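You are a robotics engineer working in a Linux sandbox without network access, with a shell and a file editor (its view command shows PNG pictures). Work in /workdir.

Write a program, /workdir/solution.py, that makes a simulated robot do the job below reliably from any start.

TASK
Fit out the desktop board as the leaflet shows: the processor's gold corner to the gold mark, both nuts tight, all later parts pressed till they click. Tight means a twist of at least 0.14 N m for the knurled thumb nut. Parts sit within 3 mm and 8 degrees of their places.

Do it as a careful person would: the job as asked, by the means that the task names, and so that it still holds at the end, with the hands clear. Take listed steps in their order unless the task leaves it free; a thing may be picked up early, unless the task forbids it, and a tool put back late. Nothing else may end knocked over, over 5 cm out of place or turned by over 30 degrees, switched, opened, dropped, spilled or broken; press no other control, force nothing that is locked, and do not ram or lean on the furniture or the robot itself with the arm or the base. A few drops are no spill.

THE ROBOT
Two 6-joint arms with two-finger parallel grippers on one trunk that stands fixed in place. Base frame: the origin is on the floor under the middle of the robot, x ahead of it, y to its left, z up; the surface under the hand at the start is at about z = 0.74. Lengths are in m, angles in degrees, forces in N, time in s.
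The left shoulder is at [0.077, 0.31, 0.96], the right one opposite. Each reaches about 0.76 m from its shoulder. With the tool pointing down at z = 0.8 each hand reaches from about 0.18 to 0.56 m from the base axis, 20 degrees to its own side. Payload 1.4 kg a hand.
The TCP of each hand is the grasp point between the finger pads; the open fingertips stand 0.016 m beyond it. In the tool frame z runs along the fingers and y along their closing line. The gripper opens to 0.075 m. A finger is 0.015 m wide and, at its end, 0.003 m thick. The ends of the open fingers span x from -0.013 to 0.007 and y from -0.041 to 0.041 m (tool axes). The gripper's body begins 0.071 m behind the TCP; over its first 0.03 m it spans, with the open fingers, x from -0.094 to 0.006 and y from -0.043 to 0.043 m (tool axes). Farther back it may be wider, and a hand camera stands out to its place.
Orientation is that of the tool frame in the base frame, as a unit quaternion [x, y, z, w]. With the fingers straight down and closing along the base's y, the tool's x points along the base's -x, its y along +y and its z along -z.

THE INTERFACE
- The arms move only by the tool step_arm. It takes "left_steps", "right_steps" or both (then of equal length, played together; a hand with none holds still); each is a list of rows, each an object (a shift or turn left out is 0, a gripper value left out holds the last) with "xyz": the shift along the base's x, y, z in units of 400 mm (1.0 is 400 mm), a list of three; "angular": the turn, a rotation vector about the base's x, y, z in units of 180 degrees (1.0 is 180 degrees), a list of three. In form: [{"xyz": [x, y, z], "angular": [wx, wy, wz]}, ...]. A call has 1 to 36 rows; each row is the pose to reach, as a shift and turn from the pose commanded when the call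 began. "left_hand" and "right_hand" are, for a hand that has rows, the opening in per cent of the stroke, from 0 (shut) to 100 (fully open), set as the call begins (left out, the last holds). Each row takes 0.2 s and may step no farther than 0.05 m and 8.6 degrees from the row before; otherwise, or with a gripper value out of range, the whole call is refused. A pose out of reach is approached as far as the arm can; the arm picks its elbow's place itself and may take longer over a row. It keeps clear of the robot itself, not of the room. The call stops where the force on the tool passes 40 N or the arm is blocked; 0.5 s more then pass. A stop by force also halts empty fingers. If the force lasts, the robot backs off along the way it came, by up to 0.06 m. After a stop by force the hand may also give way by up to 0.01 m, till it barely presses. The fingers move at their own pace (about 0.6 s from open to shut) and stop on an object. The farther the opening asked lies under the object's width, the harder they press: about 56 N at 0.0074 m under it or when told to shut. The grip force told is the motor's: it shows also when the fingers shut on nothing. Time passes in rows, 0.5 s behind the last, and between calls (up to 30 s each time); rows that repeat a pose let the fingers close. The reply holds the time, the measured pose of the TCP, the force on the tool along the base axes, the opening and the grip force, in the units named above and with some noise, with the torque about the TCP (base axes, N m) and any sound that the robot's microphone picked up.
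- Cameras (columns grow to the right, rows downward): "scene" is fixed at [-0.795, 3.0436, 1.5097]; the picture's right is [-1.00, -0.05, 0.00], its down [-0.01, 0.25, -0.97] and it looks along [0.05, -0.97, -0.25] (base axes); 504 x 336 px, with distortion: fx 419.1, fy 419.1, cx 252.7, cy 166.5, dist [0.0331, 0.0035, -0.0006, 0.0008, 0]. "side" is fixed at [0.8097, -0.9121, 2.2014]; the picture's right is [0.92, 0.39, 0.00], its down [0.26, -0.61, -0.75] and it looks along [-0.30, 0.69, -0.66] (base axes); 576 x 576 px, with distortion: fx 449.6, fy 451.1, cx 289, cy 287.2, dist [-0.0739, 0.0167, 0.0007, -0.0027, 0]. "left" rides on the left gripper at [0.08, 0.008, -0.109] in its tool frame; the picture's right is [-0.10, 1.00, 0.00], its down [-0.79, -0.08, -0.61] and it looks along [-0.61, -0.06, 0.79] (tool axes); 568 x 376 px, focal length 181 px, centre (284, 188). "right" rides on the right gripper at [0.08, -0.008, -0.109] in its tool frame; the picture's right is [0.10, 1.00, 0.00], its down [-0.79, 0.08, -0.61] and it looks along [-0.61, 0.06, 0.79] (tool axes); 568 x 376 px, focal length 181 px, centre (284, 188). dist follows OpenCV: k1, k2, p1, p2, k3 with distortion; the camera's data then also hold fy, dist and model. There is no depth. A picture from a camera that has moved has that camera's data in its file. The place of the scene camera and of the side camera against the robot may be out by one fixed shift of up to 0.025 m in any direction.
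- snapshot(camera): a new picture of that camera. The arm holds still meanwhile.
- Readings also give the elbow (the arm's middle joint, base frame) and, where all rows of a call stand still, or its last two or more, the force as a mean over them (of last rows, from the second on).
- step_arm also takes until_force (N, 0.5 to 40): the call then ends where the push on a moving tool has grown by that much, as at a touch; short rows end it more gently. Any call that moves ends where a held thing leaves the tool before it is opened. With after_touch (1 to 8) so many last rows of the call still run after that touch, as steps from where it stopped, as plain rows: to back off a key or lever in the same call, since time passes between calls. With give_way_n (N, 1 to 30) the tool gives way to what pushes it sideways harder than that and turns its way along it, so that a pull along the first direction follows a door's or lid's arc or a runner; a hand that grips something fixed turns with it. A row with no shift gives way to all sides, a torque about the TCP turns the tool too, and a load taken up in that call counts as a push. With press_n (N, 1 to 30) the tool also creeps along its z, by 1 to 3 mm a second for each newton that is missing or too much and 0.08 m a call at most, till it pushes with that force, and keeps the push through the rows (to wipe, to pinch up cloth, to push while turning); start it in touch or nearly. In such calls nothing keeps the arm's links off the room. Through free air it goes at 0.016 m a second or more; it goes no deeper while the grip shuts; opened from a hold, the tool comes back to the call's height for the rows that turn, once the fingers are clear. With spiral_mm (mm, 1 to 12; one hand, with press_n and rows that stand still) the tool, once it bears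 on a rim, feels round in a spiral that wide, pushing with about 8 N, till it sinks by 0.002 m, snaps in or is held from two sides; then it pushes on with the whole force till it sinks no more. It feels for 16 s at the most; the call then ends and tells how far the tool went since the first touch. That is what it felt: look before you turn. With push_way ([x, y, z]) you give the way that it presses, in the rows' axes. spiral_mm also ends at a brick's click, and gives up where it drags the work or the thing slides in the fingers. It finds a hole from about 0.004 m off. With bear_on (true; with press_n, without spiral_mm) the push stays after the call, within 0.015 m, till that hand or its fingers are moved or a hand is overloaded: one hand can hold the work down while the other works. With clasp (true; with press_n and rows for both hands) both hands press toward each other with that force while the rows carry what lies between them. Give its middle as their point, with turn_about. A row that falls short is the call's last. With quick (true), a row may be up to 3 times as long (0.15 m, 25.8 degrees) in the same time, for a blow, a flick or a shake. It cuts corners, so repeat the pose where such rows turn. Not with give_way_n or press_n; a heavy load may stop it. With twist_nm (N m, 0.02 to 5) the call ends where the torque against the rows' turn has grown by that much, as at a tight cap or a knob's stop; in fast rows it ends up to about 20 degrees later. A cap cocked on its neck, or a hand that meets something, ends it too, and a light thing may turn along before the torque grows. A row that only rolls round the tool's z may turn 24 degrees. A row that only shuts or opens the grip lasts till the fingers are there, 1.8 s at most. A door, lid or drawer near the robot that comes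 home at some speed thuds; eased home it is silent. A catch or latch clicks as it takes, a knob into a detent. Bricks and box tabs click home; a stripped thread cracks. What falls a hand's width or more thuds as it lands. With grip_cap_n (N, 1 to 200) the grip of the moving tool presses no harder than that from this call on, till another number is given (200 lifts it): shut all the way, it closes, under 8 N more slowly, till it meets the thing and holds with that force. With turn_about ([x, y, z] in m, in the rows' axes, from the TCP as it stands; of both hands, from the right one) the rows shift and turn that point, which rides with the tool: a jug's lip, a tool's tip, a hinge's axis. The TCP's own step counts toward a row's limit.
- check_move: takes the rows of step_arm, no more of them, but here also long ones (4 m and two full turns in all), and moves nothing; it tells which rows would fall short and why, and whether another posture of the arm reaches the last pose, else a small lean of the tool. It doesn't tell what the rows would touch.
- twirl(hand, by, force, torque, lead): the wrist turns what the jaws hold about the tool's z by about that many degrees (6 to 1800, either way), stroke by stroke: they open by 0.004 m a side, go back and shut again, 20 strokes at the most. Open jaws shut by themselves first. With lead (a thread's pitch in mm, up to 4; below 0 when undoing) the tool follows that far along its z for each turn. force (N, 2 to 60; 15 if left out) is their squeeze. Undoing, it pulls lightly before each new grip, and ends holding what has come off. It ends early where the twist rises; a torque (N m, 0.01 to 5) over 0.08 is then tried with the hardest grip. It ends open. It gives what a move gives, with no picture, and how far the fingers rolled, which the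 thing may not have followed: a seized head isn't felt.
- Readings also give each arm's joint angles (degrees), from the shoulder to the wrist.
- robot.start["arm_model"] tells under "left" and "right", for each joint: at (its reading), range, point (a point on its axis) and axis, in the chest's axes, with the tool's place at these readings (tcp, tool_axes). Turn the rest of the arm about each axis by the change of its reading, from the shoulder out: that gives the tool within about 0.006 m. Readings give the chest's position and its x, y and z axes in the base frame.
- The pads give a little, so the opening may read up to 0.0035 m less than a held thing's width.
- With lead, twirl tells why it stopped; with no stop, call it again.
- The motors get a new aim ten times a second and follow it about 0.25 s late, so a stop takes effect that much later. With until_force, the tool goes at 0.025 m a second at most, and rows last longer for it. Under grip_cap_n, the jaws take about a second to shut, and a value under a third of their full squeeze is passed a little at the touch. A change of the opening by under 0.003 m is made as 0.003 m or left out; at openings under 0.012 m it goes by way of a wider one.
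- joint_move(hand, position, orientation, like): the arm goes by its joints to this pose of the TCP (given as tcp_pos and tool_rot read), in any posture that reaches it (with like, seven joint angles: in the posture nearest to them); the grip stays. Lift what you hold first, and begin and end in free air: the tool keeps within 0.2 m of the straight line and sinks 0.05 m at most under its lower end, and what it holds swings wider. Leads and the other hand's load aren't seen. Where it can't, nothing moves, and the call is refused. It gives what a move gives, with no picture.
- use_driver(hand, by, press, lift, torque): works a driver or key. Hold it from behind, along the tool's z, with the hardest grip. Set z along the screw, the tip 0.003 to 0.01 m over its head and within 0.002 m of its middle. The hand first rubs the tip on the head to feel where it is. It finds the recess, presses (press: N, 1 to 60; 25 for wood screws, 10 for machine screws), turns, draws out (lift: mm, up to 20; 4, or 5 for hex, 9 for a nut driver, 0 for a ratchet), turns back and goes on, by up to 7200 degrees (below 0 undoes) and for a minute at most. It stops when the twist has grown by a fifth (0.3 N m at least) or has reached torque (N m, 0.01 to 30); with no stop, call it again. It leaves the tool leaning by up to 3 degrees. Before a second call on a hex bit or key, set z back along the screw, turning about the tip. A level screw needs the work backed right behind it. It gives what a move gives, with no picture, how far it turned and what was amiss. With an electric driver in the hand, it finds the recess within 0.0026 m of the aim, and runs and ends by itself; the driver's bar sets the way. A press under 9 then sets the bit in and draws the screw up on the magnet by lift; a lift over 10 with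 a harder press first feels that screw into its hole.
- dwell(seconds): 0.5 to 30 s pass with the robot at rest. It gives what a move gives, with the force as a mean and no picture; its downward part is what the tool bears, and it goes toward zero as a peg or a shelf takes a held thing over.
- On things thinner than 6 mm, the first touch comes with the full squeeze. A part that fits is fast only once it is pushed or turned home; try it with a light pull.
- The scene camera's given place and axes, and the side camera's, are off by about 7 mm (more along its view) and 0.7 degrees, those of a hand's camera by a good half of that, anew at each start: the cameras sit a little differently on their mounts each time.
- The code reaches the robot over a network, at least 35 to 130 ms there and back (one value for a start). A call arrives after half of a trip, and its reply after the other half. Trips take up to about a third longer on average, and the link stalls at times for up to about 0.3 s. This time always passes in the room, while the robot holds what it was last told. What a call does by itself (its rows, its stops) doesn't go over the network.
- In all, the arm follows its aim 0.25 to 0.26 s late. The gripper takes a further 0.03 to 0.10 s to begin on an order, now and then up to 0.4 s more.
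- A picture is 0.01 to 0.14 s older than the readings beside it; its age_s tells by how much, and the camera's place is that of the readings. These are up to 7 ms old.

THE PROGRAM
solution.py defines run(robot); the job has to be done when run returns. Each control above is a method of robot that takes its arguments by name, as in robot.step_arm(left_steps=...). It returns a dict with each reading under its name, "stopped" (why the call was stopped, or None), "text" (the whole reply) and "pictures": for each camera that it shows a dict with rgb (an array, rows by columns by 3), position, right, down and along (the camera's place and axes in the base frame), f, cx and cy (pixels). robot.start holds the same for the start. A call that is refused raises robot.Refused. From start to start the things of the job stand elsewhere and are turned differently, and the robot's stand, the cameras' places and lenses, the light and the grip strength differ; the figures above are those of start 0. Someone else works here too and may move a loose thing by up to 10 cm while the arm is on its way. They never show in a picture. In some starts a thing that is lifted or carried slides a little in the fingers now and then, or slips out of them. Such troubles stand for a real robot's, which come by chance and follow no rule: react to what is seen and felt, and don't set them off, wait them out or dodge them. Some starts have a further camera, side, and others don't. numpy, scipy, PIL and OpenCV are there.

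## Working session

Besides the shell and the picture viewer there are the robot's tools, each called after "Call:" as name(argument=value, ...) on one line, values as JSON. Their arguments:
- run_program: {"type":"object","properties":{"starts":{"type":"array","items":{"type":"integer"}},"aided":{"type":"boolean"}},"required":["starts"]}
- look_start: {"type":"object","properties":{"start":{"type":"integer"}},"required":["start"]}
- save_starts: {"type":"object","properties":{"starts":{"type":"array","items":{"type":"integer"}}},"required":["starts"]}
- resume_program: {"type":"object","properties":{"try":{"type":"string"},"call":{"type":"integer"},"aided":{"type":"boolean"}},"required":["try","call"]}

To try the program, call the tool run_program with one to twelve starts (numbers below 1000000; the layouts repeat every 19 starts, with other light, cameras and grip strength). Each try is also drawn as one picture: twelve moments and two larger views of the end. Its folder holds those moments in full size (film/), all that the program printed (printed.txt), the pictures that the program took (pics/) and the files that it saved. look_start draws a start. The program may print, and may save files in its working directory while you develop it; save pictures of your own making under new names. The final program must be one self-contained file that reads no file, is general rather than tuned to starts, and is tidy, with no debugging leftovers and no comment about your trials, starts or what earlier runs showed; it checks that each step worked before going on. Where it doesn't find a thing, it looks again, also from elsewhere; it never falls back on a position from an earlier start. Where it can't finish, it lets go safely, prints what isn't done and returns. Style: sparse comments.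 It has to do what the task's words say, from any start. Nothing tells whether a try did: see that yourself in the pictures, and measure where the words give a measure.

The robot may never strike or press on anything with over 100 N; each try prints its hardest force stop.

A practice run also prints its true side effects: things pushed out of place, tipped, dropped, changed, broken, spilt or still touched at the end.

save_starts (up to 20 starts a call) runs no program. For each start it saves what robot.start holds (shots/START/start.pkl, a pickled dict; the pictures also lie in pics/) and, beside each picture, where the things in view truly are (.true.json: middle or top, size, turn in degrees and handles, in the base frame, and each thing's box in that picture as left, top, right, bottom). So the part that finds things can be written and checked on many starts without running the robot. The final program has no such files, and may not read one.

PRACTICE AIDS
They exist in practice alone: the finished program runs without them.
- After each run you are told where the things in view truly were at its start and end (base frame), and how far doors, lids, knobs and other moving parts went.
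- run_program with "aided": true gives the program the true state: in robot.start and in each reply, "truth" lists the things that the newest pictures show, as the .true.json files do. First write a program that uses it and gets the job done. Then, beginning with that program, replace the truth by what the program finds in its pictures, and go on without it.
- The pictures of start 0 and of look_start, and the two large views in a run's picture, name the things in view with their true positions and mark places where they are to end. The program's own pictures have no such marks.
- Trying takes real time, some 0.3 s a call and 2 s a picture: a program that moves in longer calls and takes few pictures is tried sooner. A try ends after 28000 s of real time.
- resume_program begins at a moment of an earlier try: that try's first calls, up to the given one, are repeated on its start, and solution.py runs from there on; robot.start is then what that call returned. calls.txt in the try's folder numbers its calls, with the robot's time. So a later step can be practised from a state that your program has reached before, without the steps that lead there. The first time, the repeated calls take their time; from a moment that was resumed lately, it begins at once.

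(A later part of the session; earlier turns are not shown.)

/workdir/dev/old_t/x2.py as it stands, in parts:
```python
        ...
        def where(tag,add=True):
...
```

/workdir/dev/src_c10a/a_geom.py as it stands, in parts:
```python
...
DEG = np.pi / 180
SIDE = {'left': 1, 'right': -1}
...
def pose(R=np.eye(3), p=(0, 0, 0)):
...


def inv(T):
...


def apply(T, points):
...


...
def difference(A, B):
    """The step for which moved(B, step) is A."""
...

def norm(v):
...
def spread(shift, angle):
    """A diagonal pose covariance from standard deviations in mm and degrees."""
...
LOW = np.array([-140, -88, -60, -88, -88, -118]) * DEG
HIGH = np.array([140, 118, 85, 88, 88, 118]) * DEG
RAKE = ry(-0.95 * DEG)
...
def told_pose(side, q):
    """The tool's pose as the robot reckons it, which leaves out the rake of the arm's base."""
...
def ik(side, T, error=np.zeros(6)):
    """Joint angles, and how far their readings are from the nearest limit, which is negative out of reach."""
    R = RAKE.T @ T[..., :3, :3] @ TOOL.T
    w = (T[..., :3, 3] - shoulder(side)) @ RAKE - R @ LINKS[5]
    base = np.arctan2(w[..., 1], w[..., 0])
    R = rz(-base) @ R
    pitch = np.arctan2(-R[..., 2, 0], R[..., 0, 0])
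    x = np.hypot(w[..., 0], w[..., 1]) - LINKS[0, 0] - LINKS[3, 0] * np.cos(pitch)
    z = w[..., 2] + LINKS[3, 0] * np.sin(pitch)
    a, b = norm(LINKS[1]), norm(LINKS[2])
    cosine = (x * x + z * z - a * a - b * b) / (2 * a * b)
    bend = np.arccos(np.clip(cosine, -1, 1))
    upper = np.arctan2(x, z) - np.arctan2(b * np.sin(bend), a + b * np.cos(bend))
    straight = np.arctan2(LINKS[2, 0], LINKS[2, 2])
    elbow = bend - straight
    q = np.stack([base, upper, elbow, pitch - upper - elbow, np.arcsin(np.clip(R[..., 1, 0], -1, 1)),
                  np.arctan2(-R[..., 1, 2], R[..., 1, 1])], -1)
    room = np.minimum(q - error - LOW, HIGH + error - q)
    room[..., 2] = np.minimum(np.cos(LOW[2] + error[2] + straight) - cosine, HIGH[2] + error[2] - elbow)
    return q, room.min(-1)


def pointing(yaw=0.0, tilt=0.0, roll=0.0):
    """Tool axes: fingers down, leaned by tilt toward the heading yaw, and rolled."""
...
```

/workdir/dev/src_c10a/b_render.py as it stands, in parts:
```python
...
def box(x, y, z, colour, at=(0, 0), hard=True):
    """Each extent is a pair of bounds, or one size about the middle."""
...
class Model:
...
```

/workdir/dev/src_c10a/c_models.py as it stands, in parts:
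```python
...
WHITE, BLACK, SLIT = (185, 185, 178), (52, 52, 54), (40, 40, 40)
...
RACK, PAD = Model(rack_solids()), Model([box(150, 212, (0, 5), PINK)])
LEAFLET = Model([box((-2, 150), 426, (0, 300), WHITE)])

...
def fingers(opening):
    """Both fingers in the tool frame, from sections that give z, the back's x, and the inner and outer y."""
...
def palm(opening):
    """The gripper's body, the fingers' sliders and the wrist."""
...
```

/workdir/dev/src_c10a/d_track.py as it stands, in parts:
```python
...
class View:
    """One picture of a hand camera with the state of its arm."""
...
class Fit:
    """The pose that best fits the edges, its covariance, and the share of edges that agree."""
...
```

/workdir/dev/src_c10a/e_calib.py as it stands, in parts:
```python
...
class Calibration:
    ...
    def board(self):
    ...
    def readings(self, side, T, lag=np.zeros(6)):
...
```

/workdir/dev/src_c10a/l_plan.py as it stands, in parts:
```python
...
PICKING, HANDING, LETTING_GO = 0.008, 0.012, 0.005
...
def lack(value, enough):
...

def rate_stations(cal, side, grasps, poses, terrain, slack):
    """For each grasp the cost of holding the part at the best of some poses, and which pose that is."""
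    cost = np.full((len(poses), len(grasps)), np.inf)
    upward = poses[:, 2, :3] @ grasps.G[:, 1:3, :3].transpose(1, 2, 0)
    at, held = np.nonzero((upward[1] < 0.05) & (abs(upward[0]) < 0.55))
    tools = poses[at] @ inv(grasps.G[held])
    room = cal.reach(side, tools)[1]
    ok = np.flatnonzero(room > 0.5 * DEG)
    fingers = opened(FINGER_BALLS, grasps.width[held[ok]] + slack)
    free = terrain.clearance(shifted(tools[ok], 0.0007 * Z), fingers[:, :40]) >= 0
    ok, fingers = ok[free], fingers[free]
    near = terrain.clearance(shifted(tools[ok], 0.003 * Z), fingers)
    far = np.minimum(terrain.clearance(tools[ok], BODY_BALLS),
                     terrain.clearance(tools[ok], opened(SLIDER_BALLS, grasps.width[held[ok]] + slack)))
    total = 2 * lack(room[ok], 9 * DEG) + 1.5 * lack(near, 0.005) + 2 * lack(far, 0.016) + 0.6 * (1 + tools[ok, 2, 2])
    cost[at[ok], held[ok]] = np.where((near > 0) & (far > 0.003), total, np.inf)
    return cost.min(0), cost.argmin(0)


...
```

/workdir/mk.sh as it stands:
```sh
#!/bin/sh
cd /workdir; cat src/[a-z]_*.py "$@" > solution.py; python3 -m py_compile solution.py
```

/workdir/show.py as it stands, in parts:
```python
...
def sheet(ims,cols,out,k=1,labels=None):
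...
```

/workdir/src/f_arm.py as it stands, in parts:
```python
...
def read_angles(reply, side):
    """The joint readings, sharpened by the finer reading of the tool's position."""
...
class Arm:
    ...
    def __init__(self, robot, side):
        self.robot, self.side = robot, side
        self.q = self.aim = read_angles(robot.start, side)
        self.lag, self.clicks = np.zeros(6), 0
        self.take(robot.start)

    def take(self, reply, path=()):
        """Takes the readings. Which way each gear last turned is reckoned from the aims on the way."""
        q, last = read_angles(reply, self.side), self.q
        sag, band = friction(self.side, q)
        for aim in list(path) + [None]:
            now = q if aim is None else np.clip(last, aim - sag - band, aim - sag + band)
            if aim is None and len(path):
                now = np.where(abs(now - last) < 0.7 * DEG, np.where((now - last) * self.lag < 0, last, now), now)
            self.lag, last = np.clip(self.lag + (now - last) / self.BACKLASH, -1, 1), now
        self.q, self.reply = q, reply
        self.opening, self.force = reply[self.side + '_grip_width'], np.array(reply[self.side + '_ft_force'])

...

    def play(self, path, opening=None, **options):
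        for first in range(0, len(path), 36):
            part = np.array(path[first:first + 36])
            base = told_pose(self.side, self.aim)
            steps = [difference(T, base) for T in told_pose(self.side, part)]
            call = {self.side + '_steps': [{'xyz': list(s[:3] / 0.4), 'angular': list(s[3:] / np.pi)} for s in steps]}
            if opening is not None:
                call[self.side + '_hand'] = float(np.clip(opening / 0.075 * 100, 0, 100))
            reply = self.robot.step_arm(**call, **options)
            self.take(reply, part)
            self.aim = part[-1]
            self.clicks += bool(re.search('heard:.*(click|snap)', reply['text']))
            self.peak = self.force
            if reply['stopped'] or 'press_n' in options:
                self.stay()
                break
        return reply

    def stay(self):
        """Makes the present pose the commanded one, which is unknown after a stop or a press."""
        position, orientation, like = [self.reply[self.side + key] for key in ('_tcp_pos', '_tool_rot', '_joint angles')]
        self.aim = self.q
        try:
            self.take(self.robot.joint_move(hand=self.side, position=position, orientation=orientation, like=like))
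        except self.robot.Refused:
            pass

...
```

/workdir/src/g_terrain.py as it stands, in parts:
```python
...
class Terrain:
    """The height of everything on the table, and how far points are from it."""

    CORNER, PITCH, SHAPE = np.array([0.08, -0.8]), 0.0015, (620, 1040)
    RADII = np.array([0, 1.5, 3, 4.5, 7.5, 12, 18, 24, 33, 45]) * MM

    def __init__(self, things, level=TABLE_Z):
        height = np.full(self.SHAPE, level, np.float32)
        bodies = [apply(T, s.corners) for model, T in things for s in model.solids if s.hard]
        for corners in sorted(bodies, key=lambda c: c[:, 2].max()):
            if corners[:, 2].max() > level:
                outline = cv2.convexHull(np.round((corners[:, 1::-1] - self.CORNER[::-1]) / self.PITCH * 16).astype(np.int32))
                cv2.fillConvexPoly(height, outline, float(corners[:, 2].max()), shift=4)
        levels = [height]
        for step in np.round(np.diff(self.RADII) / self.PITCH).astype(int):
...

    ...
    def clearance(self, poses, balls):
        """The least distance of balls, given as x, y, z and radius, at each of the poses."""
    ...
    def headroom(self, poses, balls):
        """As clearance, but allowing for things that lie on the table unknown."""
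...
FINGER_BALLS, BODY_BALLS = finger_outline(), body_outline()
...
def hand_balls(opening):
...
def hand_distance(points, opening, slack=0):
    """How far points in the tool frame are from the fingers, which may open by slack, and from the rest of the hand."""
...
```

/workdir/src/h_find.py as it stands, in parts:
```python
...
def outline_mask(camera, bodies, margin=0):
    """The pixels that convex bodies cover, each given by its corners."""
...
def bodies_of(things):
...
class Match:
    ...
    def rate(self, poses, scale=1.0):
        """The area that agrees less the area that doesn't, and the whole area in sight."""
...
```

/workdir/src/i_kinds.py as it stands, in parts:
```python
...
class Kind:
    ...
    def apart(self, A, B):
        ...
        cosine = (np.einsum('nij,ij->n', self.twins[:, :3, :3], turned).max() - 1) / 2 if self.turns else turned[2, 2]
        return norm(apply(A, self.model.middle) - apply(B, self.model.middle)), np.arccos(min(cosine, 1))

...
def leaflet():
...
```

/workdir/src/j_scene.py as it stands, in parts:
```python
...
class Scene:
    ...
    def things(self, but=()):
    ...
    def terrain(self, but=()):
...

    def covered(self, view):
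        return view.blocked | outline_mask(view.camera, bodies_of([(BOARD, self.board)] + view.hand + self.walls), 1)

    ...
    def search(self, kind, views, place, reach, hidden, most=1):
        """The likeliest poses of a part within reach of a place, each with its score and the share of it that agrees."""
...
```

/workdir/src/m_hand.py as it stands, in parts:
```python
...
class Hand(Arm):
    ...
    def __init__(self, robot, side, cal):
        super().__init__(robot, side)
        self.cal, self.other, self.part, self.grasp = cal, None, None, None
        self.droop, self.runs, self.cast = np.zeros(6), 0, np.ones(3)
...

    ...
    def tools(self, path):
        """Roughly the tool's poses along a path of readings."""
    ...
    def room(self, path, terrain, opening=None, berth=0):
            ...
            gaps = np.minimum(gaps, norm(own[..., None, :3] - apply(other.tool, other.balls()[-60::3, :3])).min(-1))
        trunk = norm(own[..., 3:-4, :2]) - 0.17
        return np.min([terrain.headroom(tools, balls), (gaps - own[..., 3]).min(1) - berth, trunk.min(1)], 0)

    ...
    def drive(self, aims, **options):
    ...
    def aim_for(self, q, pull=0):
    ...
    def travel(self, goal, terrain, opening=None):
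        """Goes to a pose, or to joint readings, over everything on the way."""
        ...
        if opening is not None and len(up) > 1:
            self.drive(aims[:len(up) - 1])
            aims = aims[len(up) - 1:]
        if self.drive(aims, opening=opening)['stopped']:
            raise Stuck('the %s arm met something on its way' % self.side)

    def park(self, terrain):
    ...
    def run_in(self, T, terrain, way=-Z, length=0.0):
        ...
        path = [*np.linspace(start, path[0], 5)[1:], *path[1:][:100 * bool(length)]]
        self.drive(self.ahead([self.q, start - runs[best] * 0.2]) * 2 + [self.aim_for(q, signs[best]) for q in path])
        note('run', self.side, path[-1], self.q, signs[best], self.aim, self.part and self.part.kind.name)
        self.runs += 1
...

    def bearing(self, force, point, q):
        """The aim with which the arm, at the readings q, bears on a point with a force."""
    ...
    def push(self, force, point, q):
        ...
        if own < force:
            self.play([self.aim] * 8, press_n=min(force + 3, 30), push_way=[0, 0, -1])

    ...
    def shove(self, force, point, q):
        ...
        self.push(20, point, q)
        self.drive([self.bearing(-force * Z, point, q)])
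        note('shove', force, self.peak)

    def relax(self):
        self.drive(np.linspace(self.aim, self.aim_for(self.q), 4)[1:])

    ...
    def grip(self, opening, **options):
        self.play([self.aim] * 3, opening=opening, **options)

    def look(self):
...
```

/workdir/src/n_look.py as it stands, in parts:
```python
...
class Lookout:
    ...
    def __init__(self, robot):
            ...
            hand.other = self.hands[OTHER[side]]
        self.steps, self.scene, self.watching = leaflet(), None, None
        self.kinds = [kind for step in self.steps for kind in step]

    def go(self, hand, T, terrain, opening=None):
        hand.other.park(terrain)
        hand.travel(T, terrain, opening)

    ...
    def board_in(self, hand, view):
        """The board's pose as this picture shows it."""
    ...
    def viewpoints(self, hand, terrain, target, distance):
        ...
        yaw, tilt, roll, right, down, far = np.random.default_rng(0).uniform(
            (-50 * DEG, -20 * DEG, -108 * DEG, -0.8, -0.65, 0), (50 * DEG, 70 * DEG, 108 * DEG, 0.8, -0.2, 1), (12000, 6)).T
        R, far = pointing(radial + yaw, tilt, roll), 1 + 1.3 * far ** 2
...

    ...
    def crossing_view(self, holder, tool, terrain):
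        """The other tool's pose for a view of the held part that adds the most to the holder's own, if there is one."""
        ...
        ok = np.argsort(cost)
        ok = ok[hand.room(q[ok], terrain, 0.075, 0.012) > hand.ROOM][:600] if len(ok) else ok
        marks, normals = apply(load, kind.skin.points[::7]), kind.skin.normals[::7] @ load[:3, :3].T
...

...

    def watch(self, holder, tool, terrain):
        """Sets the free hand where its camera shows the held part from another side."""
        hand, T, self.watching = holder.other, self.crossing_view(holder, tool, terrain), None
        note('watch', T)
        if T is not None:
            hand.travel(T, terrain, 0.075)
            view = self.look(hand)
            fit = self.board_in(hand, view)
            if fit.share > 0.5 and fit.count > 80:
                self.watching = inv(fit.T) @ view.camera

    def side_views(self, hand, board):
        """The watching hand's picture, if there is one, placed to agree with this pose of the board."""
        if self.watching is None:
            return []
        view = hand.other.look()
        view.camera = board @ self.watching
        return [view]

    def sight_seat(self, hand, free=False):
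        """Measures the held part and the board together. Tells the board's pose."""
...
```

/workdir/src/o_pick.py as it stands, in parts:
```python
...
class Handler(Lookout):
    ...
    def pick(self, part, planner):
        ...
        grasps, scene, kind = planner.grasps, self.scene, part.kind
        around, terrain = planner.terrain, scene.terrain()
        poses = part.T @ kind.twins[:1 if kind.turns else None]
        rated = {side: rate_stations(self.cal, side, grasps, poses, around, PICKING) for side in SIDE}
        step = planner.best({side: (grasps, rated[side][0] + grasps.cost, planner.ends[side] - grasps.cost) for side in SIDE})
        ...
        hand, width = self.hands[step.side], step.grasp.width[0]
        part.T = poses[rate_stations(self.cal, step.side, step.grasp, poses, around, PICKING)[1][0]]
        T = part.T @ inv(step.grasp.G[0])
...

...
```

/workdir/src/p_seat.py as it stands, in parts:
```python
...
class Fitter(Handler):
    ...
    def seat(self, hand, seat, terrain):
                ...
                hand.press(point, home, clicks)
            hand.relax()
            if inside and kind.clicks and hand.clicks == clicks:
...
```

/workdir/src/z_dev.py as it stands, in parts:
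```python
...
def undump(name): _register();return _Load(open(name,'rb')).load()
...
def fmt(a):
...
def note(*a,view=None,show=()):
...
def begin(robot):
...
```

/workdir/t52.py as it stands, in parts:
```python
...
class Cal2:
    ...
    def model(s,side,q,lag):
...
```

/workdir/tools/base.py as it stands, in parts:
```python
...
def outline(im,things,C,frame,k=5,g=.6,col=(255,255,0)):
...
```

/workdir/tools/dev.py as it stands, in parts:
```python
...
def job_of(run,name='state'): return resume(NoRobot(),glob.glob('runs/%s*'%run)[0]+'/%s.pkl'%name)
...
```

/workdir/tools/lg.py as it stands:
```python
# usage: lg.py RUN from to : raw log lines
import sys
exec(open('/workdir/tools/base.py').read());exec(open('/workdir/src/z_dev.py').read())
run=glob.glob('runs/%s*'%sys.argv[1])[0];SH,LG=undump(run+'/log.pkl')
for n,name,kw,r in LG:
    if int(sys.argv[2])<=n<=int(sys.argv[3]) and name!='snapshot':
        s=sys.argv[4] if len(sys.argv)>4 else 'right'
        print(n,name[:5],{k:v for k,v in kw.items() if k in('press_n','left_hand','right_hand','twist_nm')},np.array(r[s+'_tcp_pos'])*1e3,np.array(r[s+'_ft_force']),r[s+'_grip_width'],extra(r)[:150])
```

View /workdir/v/a.png

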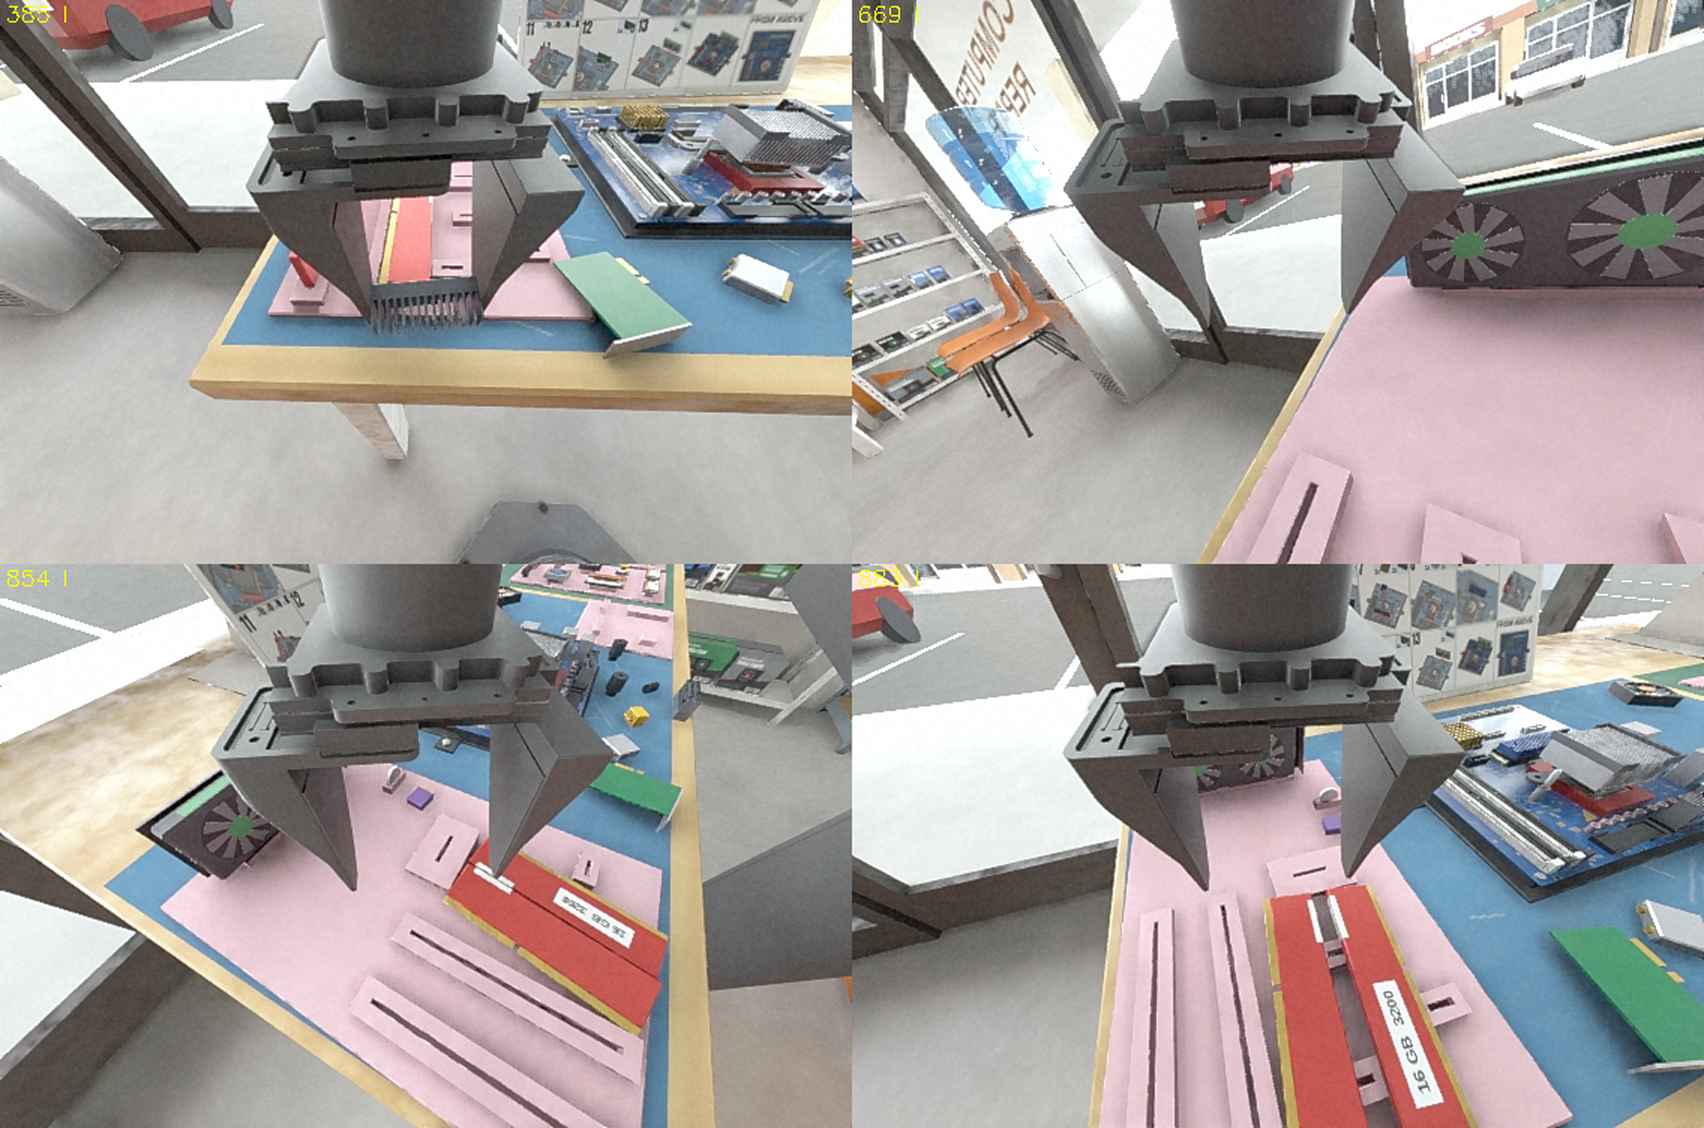

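```bash
cd /workdir && cp -r src dev/src_c11a && python3 - <<'E'
import re
def sub(f,a,b,n=1):
    s=open('src/'+f).read();assert a in s,(f,a);open('src/'+f,'w').write(s.replace(a,b) if n==0 else s.replace(a,b,n))
sub('f_arm.py',"""        self.lag, self.clicks = np.zeros(6), 0
""","""        self.lag, self.clicks, self.other = np.zeros(6), 0, None
""")
sub('f_arm.py',"""    def play(self, path, opening=None, **options):
        for first in range(0, len(path), 36):""","""    def play(self, path, opening=None, rest=2, **options):
        \"\"\"Follows aims, and rests at the last so that the slow wrist arrives.\"\"\"
        path = list(path) + [path[-1]] * rest
        for first in range(0, len(path), 36):""")
sub('f_arm.py',"""            self.take(reply, part)
            self.aim = part[-1]
            self.clicks += bool(re.search('heard:.*(click|snap)', reply['text']))
            self.peak = self.force
""","""            self.take(reply, part)
            self.aim, self.peak = part[-1], self.force
            if 'out of reach' in reply['text']:
                reply['stopped'] = reply['stopped'] or 'out of reach'
""")
sub('f_arm.py',"""            self.take(self.robot.joint_move(hand=self.side, position=position, orientation=orientation, like=like))""",
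"""            self.take(self.robot.joint_move(hand=self.side, position=position, orientation=orientation, like=like))""")
sub('f_arm.py',"""    def take(self, reply, path=()):
        \"\"\"Takes the readings. Which way each gear last turned is reckoned from the aims on the way.\"\"\"
""","""    def take(self, reply, path=()):
        \"\"\"Takes a reply. A click counts one up, and a pop, with which a part comes out again, one down.\"\"\"
        for sounds in re.findall('heard:(.*)', reply['text']):
            self.clicks += len(re.findall('click|snap', sounds)) - sounds.count('pop')
        self.read(reply, path)
        self.other.read(reply)

    def read(self, reply, path=()):
        \"\"\"Takes the readings. Which way each gear last turned is reckoned from the aims on the way.\"\"\"
""")
sub('f_arm.py',"        self.take(robot.start)","        self.read(robot.start)")
sub('m_hand.py',"self.cal, self.other, self.part, self.grasp = cal, None, None, None","self.cal, self.part, self.grasp = cal, None, None")
sub('m_hand.py',"""        trunk = norm(own[..., 3:-4, :2]) - 0.17
        return np.min([terrain.headroom(tools, balls), (gaps - own[..., 3]).min(1) - berth, trunk.min(1)], 0)""",
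"""        mast = norm(own[..., :2]) - own[..., 3] - 0.09
        return np.min([terrain.headroom(tools, balls), (gaps - own[..., 3]).min(1) - berth, mast.min(1)], 0)""")
sub('m_hand.py',"if self.drive(aims, opening=opening)['stopped']:","if self.drive(aims, opening=opening, rest=5)['stopped']:")
sub('m_hand.py',"self.drive(aims[:len(up) - 1])","self.drive(aims[:len(up) - 1], rest=0)")
sub('m_hand.py',"for q in path])\n        note('run'","for q in path], rest=3)\n        note('run'")
sub('m_hand.py',"self.play([self.aim] * 8, press_n","self.play([self.aim] * 6, press_n")
sub('m_hand.py',"self.drive([self.bearing(-force * Z, point, q)])","self.drive([self.bearing(-force * Z, point, q)], rest=0)")
sub('m_hand.py',"self.play([self.aim] * 3, opening=opening, **options)","self.play([self.aim], opening=opening, **options)")
sub('i_kinds.py',"np.arccos(min(cosine, 1))","np.arccos(np.clip(cosine, -1, 1))")
E
grep -n "drive(\|\.play(" src/[n-q]*.py; grep -o "heard.*" -h runs/0[23]*/notes.txt | sort | uniq -c; cat src/b_render.py | sed -n 1,75p
```

```text
src/n_look.py:125:        self.hands['left'].drive([self.hands['left'].parking])
src/p_seat.py:154:            reply = hand.drive(aims, twist_nm=0.2 + 0.08 * stops)
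src/p_seat.py:162:            hand.drive([hand.aim_for(hand.q)] * 3 + hand.ahead([hand.q] + back), opening=NUT_OPENING)
src/p_seat.py:163:        hand.drive([hand.aim_for(hand.q)] * 3, opening=NUT_OPENING)
      2 heard: pop
      1 heard: pop | stopped in row 5 (left hand): the held thing left the tool
      9 heard: snap

# ---------------------------------------------------------------- solids and their pictures

WIDTH, HEIGHT, FOCAL = 568, 376, 181.0
CENTRE = np.array([283.5, 187.5])


class Solid:
    """A convex body within planes. One that isn't hard is only a mark on another."""

    def __init__(self, normals, offsets, corners, colour, hard=True):
        self.normals, self.offsets, self.corners, self.colour, self.hard = normals, offsets, corners, colour, hard


def prism(outline, axis, extent, colour, hard=True):
    """A polygon drawn out along an axis. Here and below lengths are given in mm."""
    outline = np.array(outline, float) * MM
    i, j = (axis + 1) % 3, (axis + 2) % 3
    edges = np.roll(outline, -1, 0) - outline
    out = np.c_[edges[:, 1], -edges[:, 0]] / norm(edges)[:, None]
    out *= np.sign(out[0] @ (outline[0] - outline.mean(0)))
    low, high = sorted(np.array(span(extent)) * MM)
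    normals, corners = np.zeros((len(out) + 2, 3)), np.zeros((2 * len(out), 3))
    normals[:-2, [i, j]], normals[-2:, axis] = out, (-1, 1)
    corners[:, [i, j]], corners[:, axis] = np.tile(outline, (2, 1)), np.repeat([low, high], len(out))
    return Solid(normals, np.r_[(out * outline).sum(1), -low, high], corners, colour, hard)


def taper(first, last, colour, hard=True):
    """The body between two level rectangles, each given as x bounds, y bounds and z."""
    corners = np.array([[(x, y, z) for x, y in ((a, c), (b, c), (b, d), (a, d))] for (a, b), (c, d), z in (first, last)]) * MM
    normals = np.vstack([np.cross(np.roll(corners[0], -1, 0) - corners[0], corners[1] - corners[0]), Z, Z])
    points = np.vstack([corners[0], corners[:, 0]])
    normals *= (np.sign(((points - corners.mean((0, 1))) * normals).sum(1)) / norm(normals))[:, None]
    return Solid(normals, (normals * points).sum(1), corners.reshape(8, 3), colour, hard)


def span(extent):
    return (-extent / 2, extent / 2) if np.isscalar(extent) else tuple(extent)


def box(x, y, z, colour, at=(0, 0), hard=True):
    """Each extent is a pair of bounds, or one size about the middle."""
    (x0, x1), (y0, y1) = np.add(span(x), at[0]), np.add(span(y), at[1])
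    return prism([(x0, y0), (x1, y0), (x1, y1), (x0, y1)], 2, z, colour, hard)


def disc(at, diameter, extent, colour, axis=2, hard=True, sides=12):
    angles = (np.arange(sides) + 0.5) * 2 * np.pi / sides
    outline = np.add(at, 1.015 * diameter / 2 * np.c_[np.cos(angles), np.sin(angles)])
    return prism(outline, axis, extent, colour, hard)


class Model:
    def __init__(self, solids):
        self.solids = solids
        self.normals = np.vstack([s.normals for s in solids])
        self.offsets = np.concatenate([s.offsets for s in solids])
        self.colours = np.vstack([np.tile(s.colour, (len(s.offsets), 1)) for s in solids]).astype(np.float32)
        self.ends = np.cumsum([0] + [len(s.offsets) for s in solids])
        self.bounds = np.array([(s.corners.min(0), s.corners.max(0)) for s in solids])
        self.boxes = np.array([list(itertools.product(*b.T)) for b in self.bounds])
        self.low, self.high = self.bounds[:, 0].min(0), self.bounds[:, 1].max(0)
        self.middle = (self.low + self.high) / 2
        self.corners = np.vstack([s.corners for s in solids])
        self.hulls = [s.corners for s in solids if s.hard]


def project(camera, points):
    local = (points - camera[:3, 3]) @ camera[:3, :3]
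    return local[..., :2] / np.maximum(local[..., 2:], 0.004) * FOCAL + CENTRE


def rays(camera, pixels):
    return np.concatenate([(pixels - CENTRE) / FOCAL, np.ones_like(pixels[..., :1])], -1) @ camera[:3, :3].T
```

```bash
cd /workdir && python3 tools/lg.py 032 836 849 right | cut -c1-170;  python3 tools/lg.py 032 754 779 right | cut -c1-170; grep -n "pop" runs/032*/notes.txt | cut -c1-100
```

```text
836 step_ {} [526.  -48.9 775.6] [0.  0.5 3.9] 0.0213 stops so far: 1
837 step_ {} [525.4 -49.  773.7] [-5.8 -2.7 10.7] 0.0213 stops so far: 1
840 step_ {} [524.6 -49.3 772.6] [-6.4 -3.1 17.5] 0.0213 stops so far: 1
841 step_ {} [524.4 -49.7 772.1] [-1.6 -1.8 21.8] 0.0213 stops so far: 1
842 step_ {'press_n': 25} [524.4 -49.6 771.5] [-7.  -2.3 25. ] 0.0213 stops so far: 1
843 joint {} [526.3 -48.2 775.4] [ 2.6 -0.6  3.7] 0.0213 stops so far: 1
844 step_ {} [525.1 -50.2 772.4] [-7.6 -3.6 20.4] 0.0213 stops so far: 1
845 step_ {'press_n': 30} [525.1 -49.5 768.1] [-11.   -4.5  26.7] 0.0214 heard: snap | stops so far: 1
846 joint {} [527.  -48.2 772.6] [ 0.3 -0.7  3.5] 0.0214 stops so far: 1
847 step_ {} [527.7 -48.5 773.6] [-5.4 -1.8 -1.3] 0.0214 heard: pop | stops so far: 1
848 step_ {'right_hand': 41.86666650772094} [527.7 -48.5 773.8] [-0.5  0.1 -0.1] 0.0315 heard: snap | stops so far: 1
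849 step_ {} [527.6 -47.7 809.1] [-1.7 -1.8 -3.6] 0.0315 stops so far: 1
754 step_ {} [526.  -49.3 770.7] [ 2.8  0.8 11.4] 0.0211 
757 step_ {} [525.5 -49.9 769.4] [ 0.5  0.5 18.5] 0.0211 
758 step_ {} [523.1 -51.  766.7] [-4.9 -1.9 25.9] 0.0211 
759 step_ {} [522.7 -50.8 766.4] [-1.4  0.1 26.9] 0.0211 
760 step_ {'press_n': 30} [526.1 -48.4 770.6] [5.1 1.2 5.2] 0.0211 stops so far: 1 | stopped in row 8 (right hand): the arm was blocked (hand on something outside); the c
761 joint {} [526.6 -46.9 772.5] [-0.5 -0.8  1.1] 0.0211 stops so far: 1
762 step_ {} [526.6 -46.4 772.8] [-4.2 -2.3 -0.6] 0.0211 stops so far: 1
765 step_ {'right_hand': 44.79999984105428} [529.8 -45.8 773.4] [-2.7 -1.7  0.4] 0.034 stops so far: 1
766 step_ {} [533.3 -47.4 797.8] [-1.6 -1.1 -2.9] 0.034 stops so far: 1
769 step_ {} [532.4 -48.2 799.1] [-1.6  0.1 -3.4] 0.034 stops so far: 1
770 step_ {} [535.5 -47.3 830. ] [-1.5 -0.6 -2.1] 0.034 stops so far: 1
771 step_ {'right_hand': 0.0} [523.  -55.3 797.3] [0.2 0.8 3.4] 0.0 stops so far: 1
773 step_ {} [522.6 -48.8 780.2] [ 1.8 -0.1  2.7] 0.0 stops so far: 1
774 step_ {} [522.4 -50.  777.8] [-0.7  0.   2.9] 0.0 stops so far: 1
775 step_ {} [521.8 -50.5 775.9] [4.  2.3 9.7] 0.0 stops so far: 1
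776 step_ {} [520.5 -50.6 774.1] [ 2.2  1.8 19.7] 0.0 stops so far: 1
777 step_ {} [517.9 -52.  770.7] [-2.4 -0.7 27.7] 0.0 heard: snap | stops so far: 1
778 step_ {} [522.5 -50.3 775.8] [5.1 1.9 3.5] 0.0 stops so far: 1
779 step_ {} [525.  -51.5 795.1] [-0.9  0.5 -3.6] 0.0 stops so far: 1
892:847 1193s !! heard: pop
2615:2538 3684s !! heard: pop | stopped in row 5 (left hand): the held thing left the tool
```

```bash
cd /workdir && cat > t69.py <<'E'
exec(open('/workdir/tools/dev.py').read())
run='runs/032_start4';SH,LG=undump(run+'/log.pkl')[:2]
lo=[]
for n,name,kw,r in LG:
    if name=='snapshot': continue
    for s in SIDE:
        q=read_angles(r,s);T=told_pose(s,q);b=hand_balls(r[s+'_grip_width']);p=apply(T,b[:,:3]);k=(p[:,0]-b[:,3]).argmin()
        if "robot's body" in r['text'] and s=='left': print(n,p[k]*1e3,b[k]*1e3)
        lo.append((p[k,0]-b[k,3],n,*p[k]))
print(np.array(sorted(lo)[:12]).round(3).tolist())
E
python3 t69.py
```

```text
397 [174.26 263.6  869.67] [  87.    0. -118.   19.]
2429 [195.96  -2.93 909.24] [ -94.  -44. -101.    0.]
[[0.094, 388.0, 0.11, -0.134, 1.063], [0.097, 2471.0, 0.113, 0.008, 0.953], [0.121, 390.0, 0.137, -0.117, 1.014], [0.122, 391.0, 0.138, -0.116, 1.013], [0.122, 394.0, 0.138, -0.117, 1.013], [0.122, 393.0, 0.138, -0.117, 1.013], [0.122, 392.0, 0.138, -0.117, 1.013], [0.139, 2468.0, 0.155, -0.008, 0.933], [0.139, 2466.0, 0.155, -0.008, 0.933], [0.139, 2465.0, 0.155, -0.008, 0.933], [0.139, 2462.0, 0.155, -0.008, 0.933], [0.139, 2463.0, 0.155, -0.008, 0.933]]
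```

```bash
cd /workdir && cat > x10.py <<'E'
def run(robot):
    job=begin(robot);L,R=job.hands['left'],job.hands['right'];sp=R.robot;over=Terrain([],0.8)
    def check(h,Ts):
        base=told_pose(h.side,h.aim);st=[difference(T,base) for T in Ts]
        t=sp._r.check_move(**{h.side+'_steps':[{'xyz':list(s[:3]/.4),'angular':list(s[3:]/np.pi)} for s in st]})['text']
        m=re.search(r'row (\d+)[^(]*?: ([^;]*)',t);return (int(m.group(1))-1,m.group(2)[:40]) if m else (None,t[:60]),t
    L.drive([L.parking]);out=[]
    for k,(y,z,tilt) in enumerate([(y,z,t) for y in(0,-.15,-.3,-.42) for z,t in((.76,0),(.8,0),(.86,0),(.8,30))]):
        yaw=np.arctan2(y+.3,.22);Ts=[pose(pointing(yaw,tilt*DEG),(.36-.006*i,y,z)) for i in range(36)]
        (i,why),t=check(R,Ts)
        if k==0: print(t)
        if i is not None and i<36:
            p=apply(Ts[i],BODY_BALLS[:,:3]);j=(p[:,0]-BODY_BALLS[:,3]).argmin();print(y,z,tilt,i,why,(p[j]*1e3).round(),BODY_BALLS[j,3])
    rng=np.random.default_rng(0)
    for TL in (pose(pointing(-40*DEG,10*DEG),(.42,.03,.88)),pose(pointing(-50*DEG,45*DEG,60*DEG),(.42,0,.92))):
        L.drive([ik('left',TL)[0]]);TL=told_pose('left',L.q)
        for k in range(14):
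            Rr=pointing(rng.uniform(20,70)*DEG,rng.uniform(0,60)*DEG,rng.uniform(-90,90)*DEG);end=TL[:3,3]+rng.uniform((-.04,0,-.02),(.04,.04,.12))
            Ts=[pose(Rr,end-Y*(.175-.005*i)) for i in range(36)]
            (i,why),t=check(R,Ts)
            if i is not None and 0<i<36 and 'other' in why:
                b=hand_balls(.075);f,bd=hand_distance(apply(inv(TL)@Ts[i],b[:,:3]),.075);n=len(FINGER_BALLS)
                print(i,'finger-finger %.0f finger-body %.0f body-finger %.0f body-body %.0f'%tuple(1e3*x for x in(f[:n].min(),bd[:n].min(),(f-b[:,3])[n:].min(),(bd-b[:,3])[n:].min())))
            else: print(i,why)
E
./mk.sh x10.py
```

```text
(no output)
```

Call:
run_program(starts=[4])

```text
start 4: the program ran to its end; ended at 13 s after 47 calls; force stops 0; side effects: none; picture: runs/033_start4/film.png
truly, at the start (base frame, m): desktop processor middle [0.328, -0.268, 0.756], turned -91.0 degrees; socket frame middle [0.334, -0.395, 0.757], turned -91.0 degrees; finned cooler middle [0.517, -0.298, 0.757], turned -89.0 degrees; knurled thumb nut middle [0.361, -0.086, 0.752], turned 55.0 degrees; knurled thumb nut middle [0.429, -0.184, 0.752], turned -23.0 degrees; cooler fan middle [0.607, -0.365, 0.747], turned 58.0 degrees; red memory stick middle [0.388, 0.341, 0.763], turned -90.0 degrees; red memory stick middle [0.388, 0.295, 0.763], turned -90.0 degrees; stick drive middle [0.408, -0.284, 0.755], turned -91.0 degrees; drive heat sink middle [0.41, -0.394, 0.758], turned -91.0 degrees; long heat sink middle [0.634, -0.234, 0.747], turned 174.0 degrees; long heat sink middle [0.29, 0.264, 0.75], turned -82.0 degrees; square heat sink middle [0.497, 0.352, 0.752], turned -13.0 degrees; clock cell middle [0.542, 0.179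, 0.755], turned -90.0 degrees; twin fan video card middle [0.601, 0.261, 0.781], turned -90.0 degrees; fast network card middle [0.321, 0.142, 0.745], turned -165.0 degrees
truly, at the end (base frame, m): desktop processor middle [0.328, -0.268, 0.756], turned -91.0 degrees; socket frame middle [0.334, -0.395, 0.757], turned -91.0 degrees; finned cooler middle [0.517, -0.298, 0.757], turned -89.0 degrees; knurled thumb nut middle [0.361, -0.086, 0.752], turned 55.0 degrees; knurled thumb nut middle [0.429, -0.184, 0.752], turned -23.0 degrees; cooler fan middle [0.607, -0.365, 0.747], turned 58.0 degrees; red memory stick middle [0.388, 0.341, 0.763], turned -90.0 degrees; red memory stick middle [0.388, 0.295, 0.763], turned -90.0 degrees; stick drive middle [0.408, -0.284, 0.755], turned -91.0 degrees; drive heat sink middle [0.41, -0.394, 0.758], turned -91.0 degrees; long heat sink middle [0.634, -0.234, 0.747], turned 174.0 degrees; long heat sink middle [0.29, 0.264, 0.75], turned -82.0 degrees; square heat sink middle [0.497, 0.352, 0.752], turned -13.0 degrees; clock cell middle [0.542, 0.179, 0.755], turned -90.0 degrees; twin fan video card middle [0.601, 0.261, 0.781], turned -90.0 degrees; fast network card middle [0.321, 0.142, 0.745], turned -165.0 degrees
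.86 0 27 the arm would meet the robot's body [147. -70. 978.] 0.019
0 0.8 30 19 the arm would meet the robot's body [ 167. -108.  859.] 0.019
-0.15 0.76 0 27 the arm would meet the robot's body [ 126. -199.  878.] 0.019
-0.15 0.8 0 27 the arm would meet the robot's body [ 126. -199.  918.] 0.019
-0.15 0.86 0 29 the arm would meet the robot's body [ 114. -199.  978.] 0.019
-0.15 0.8 30 13 the arm would meet the robot's body [ 171. -226.  859.] 0.019
-0.3 0.76 0 27 the arm would meet the robot's body [ 111. -300.  878.] 0.019
-0.3 0.8 0 25 the arm would meet the robot's body [ 123. -300.  918.] 0.019
-0.3 0.86 0 23 the arm would meet the robot's body [ 135. -300.  978.] 0.019
-0.3 0.8 30 9 the arm would meet the robot's body [ 172. -300.  859.] 0.019
-0.42 0.76 0 31 the arm would meet the robot's body [  98. -378.  878.] 0.019
-0.42 0.8 30 11 the arm would meet the robot's body [ 176. -356.  859.] 0.019
12 finger-finger 21 finger-body -21 body-finger 70 body-body -21
17 finger-finger -5 finger-body -9 body-finger -9 body-body -42
0 the arm would meet the other arm
14 finger-finger -7 finger-body -29 body-finger 44 body-body -27
11 finger-finger 17 finger-body -1 body-finger 31 body-body 9
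10 finger-finger -1 finger-body -38 body-finger 9 body-body -46
None every row is in reach
6 finger-finger 5 finger-body -6 body-finger 35 body-body -23
None every row is in reach
2 finger-finger 8 finger-body 21 body-finger -1 body-body -3
4 finger-finger 6 finger-body -12 body-finger 49 body-body -20
21 finger-finger 10 finger-body -19 body-finger 50 body-body -7
17 finger-finger 17 finger-body -30 body-finger 55 body-body -6
5 finger-finger 5 finger-body -6 body-finger 48 body-body -0
None every row is in reach
0 joint 6 at its end (1 is at the shoulder
None every row is in reach
24 finger-finger 3 finger-body -22 body-finger 24 body-body 22
23 finger-finger -12 finger-body -17 body-finger -10 body-body -33
28 finger-finger -8 finger-body -20 body-finger -9 body-body -33
29 finger-finger -8 finger-body 5 body-finger -8 body-body -45
19 finger-finger -11 finger-body -23 body-finger 5 body-body -29
18 finger-finger 14 finger-body -13 body-finger 11 body-body -6
30 finger-finger 2 finger-body -19 body-finger -11 body-body -35
17 finger-finger 16 finger-body 9 body-finger 19 body-body 10
15 finger-finger 7 finger-body -3 body-finger 15 body-body -14
33 finger-finger 4 finger-body -33 body-finger -6 body-body -39
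29 finger-finger 6 finger-body -18 body-finger 18 body-body -0
```

```bash
cd /workdir && cat > tools/ed.py <<'E'
def sub(f,a,b,n=1):
    s=open('/workdir/src/'+f).read();assert a in s,(f,a);open('/workdir/src/'+f,'w').write(s.replace(a,b) if n==0 else s.replace(a,b,n))
def between(f,a,b,new):
    s=open('/workdir/src/'+f).read();i=s.index(a);j=s.index(b,i+1) if b else len(s);open('/workdir/src/'+f,'w').write(s[:i]+new+s[j:])
E
python3 - <<'E'
exec(open('/workdir/tools/ed.py').read())
sub('a_geom.py',"[140, 118, 85, 88, 88, 118]","[140, 118, 66, 88, 88, 118]")
sub('g_terrain.py','''    """The height of everything on the table, and how far points are from it."""''','''    """The height of everything on the table and of the robot's trunk, and how far points are from it."""''')
sub('g_terrain.py',"""        height = np.full(self.SHAPE, level, np.float32)
        bodies = [apply(T, s.corners) for model, T in things for s in model.solids if s.hard]""",
"""        height = np.full(self.SHAPE, level, np.float32)
        bodies = [apply(T, s.corners) for model, T in things for s in model.solids if s.hard] + [TRUNK.corners]""")
sub('c_models.py',"LEAFLET = Model(","TRUNK = box(220, 900, (0, 1000), BLACK)\nLEAFLET = Model(")
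sub('j_scene.py',"""    def covered(self, view):""","""    def loose(self, but):
        \"\"\"The room beside the parts that a touch would shift or topple.\"\"\"
        return Terrain(self.things([p for p in self.parts if p is but or p.state == 'seated']), 0)

    def covered(self, view):""")
sub('l_plan.py',"def rate_stations(cal, side, grasps, poses, terrain, slack):","def rate_stations(cal, side, grasps, poses, terrain, slack, loose=None):")
sub('l_plan.py',"""    cost[at[ok], held[ok]] = np.where(""","""    if loose is not None:
        total += 8 * lack(np.minimum(loose.clearance(tools[ok], fingers), loose.clearance(tools[ok], BODY_BALLS) - 0.006), 0.013)
    cost[at[ok], held[ok]] = np.where(""")
sub('o_pick.py',"""        rated = {side: rate_stations(self.cal, side, grasps, poses, around, PICKING) for side in SIDE}""",
"""        rate = lambda side, choice: rate_stations(self.cal, side, choice, poses, around, PICKING, loose)
        rated = {side: rate(side, grasps) for side in SIDE}""")
sub('o_pick.py',"around, terrain = planner.terrain, scene.terrain()","around, terrain, loose = planner.terrain, scene.terrain(), scene.loose(part)")
sub('o_pick.py',"poses[rate_stations(self.cal, step.side, step.grasp, poses, around, PICKING)[1][0]]","poses[rate(step.side, step.grasp)[1][0]]")
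sub('m_hand.py',"""    def relax(self):
        self.drive(np.linspace(self.aim, self.aim_for(self.q), 4)[1:])""","""    def relax(self, point):
        \"\"\"Takes the force off but for a light touch.\"\"\"
        self.drive(np.linspace(self.aim, self.bearing(-3 * Z, point, self.q), 4)[1:])""")
sub('p_seat.py',"hand.relax()","hand.relax(point)",0)
between('n_look.py',"    def watch(self","    def sight_seat",'''    def watch(self, holder, tool, terrain):
        """Sets the free hand where its camera shows the held part from another side."""
        hand, T = holder.other, self.crossing_view(holder, tool, terrain)
        note('watch', T)
        self.watching = T is not None
        if self.watching:
            hand.travel(T, terrain, 0.075)

    def side_views(self, hand, board):
        """The watching hand's picture, if there is one, placed to agree with this pose of the board."""
        if not self.watching:
            return []
        view = hand.other.look()
        fit = self.board_in(hand.other, view)
        shift = board @ inv(fit.T)
        view.camera, view.hand[0] = shift @ view.camera, (view.hand[0][0], shift @ view.tool)
        return [view] * bool(fit.share > 0.5 and fit.count > 80)

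''')
sub('n_look.py',"leaflet(), None, None","leaflet(), None, False")
sub('n_look.py',"0.075, 0.012) > hand.ROOM]","0.075, 0.022) > hand.ROOM]")
sub('n_look.py',"-108 * DEG, -0.8, -0.65, 0)","-108 * DEG, -0.8, -0.75, 0)")
sub('n_look.py',"""        hand.other.park(terrain)
""","""        self.watching = False
        hand.other.park(terrain)
""")
E
```

```text
(no output)
```

```bash
cd /workdir && cat > t70.py <<'E'
exec(open('/workdir/tools/dev.py').read())
job=job_of('032','after_survey');SH,LG=undump('runs/032_start4/log.pkl')
def view_of(v):
    w=View(v['side'],cv2.imdecode(v['pixels'],1),v['q'],v['lag'],v['opening']);w.__dict__.update({k:x for k,x in v.items() if k not in('pixels','blocked')})
    w.hand=[(fingers(w.opening),w.tool)];w.blocked=outline_mask(w.camera,bodies_of([(palm(w.opening),w.tool)]),3);return w
m,T=job.scene.pads[0];ims=[]
for c,name,v,show in SH:
    if c in(340,343,375,378,660,663,852,854):
        w=view_of(v);t=time.time();f=Fit(m,T,spread(np.array([8,8,.5]),np.array([.05,.05,3])),[w],w.hand+job.scene.things(),(4,3,2,1,1))
        print(c,fmt(difference(f.T,T)),round(f.share,2),int(f.count),round(time.time()-t,1));ims.append(outline(w.pixels,[(m,f.T)],w.camera,(0,0,568,376),1))
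sheet(ims[2:],3,'v/a.png',1,['']*6)
E
python3 t70.py
```

```text
340 [-2.9  1.1 -0.4  0.   0.   0.5] 0.63 272 0.4
343 [-1.6  0.2  0.7 -0.   0.   0.8] 0.55 239 0.3
375 [-0.4  0.8 -0.1  0.   0.   0.5] 0.76 331 0.3
378 [ 0.9 -1.5  0.6  0.   0.   0.4] 0.62 270 0.2
660 [ 7.  17.6 -1.5  0.  -0.  -1.9] 0.52 225 0.4
663 [ 9.3 16.9  1.5  0.1 -0.  -1.5] 0.32 137 0.3
852 [10.2 19.2  1.  -0.   0.  -1.9] 0.45 197 0.4
854 [-11.   -3.3  -0.2   0.   -0.   -1.8] 0.38 167 0.4src/d_track.py:81: RuntimeWarning: invalid value encountered in sqrt
  strength = np.sqrt(xx + yy) * scale / np.sqrt(image.mean(2) + 20)
```

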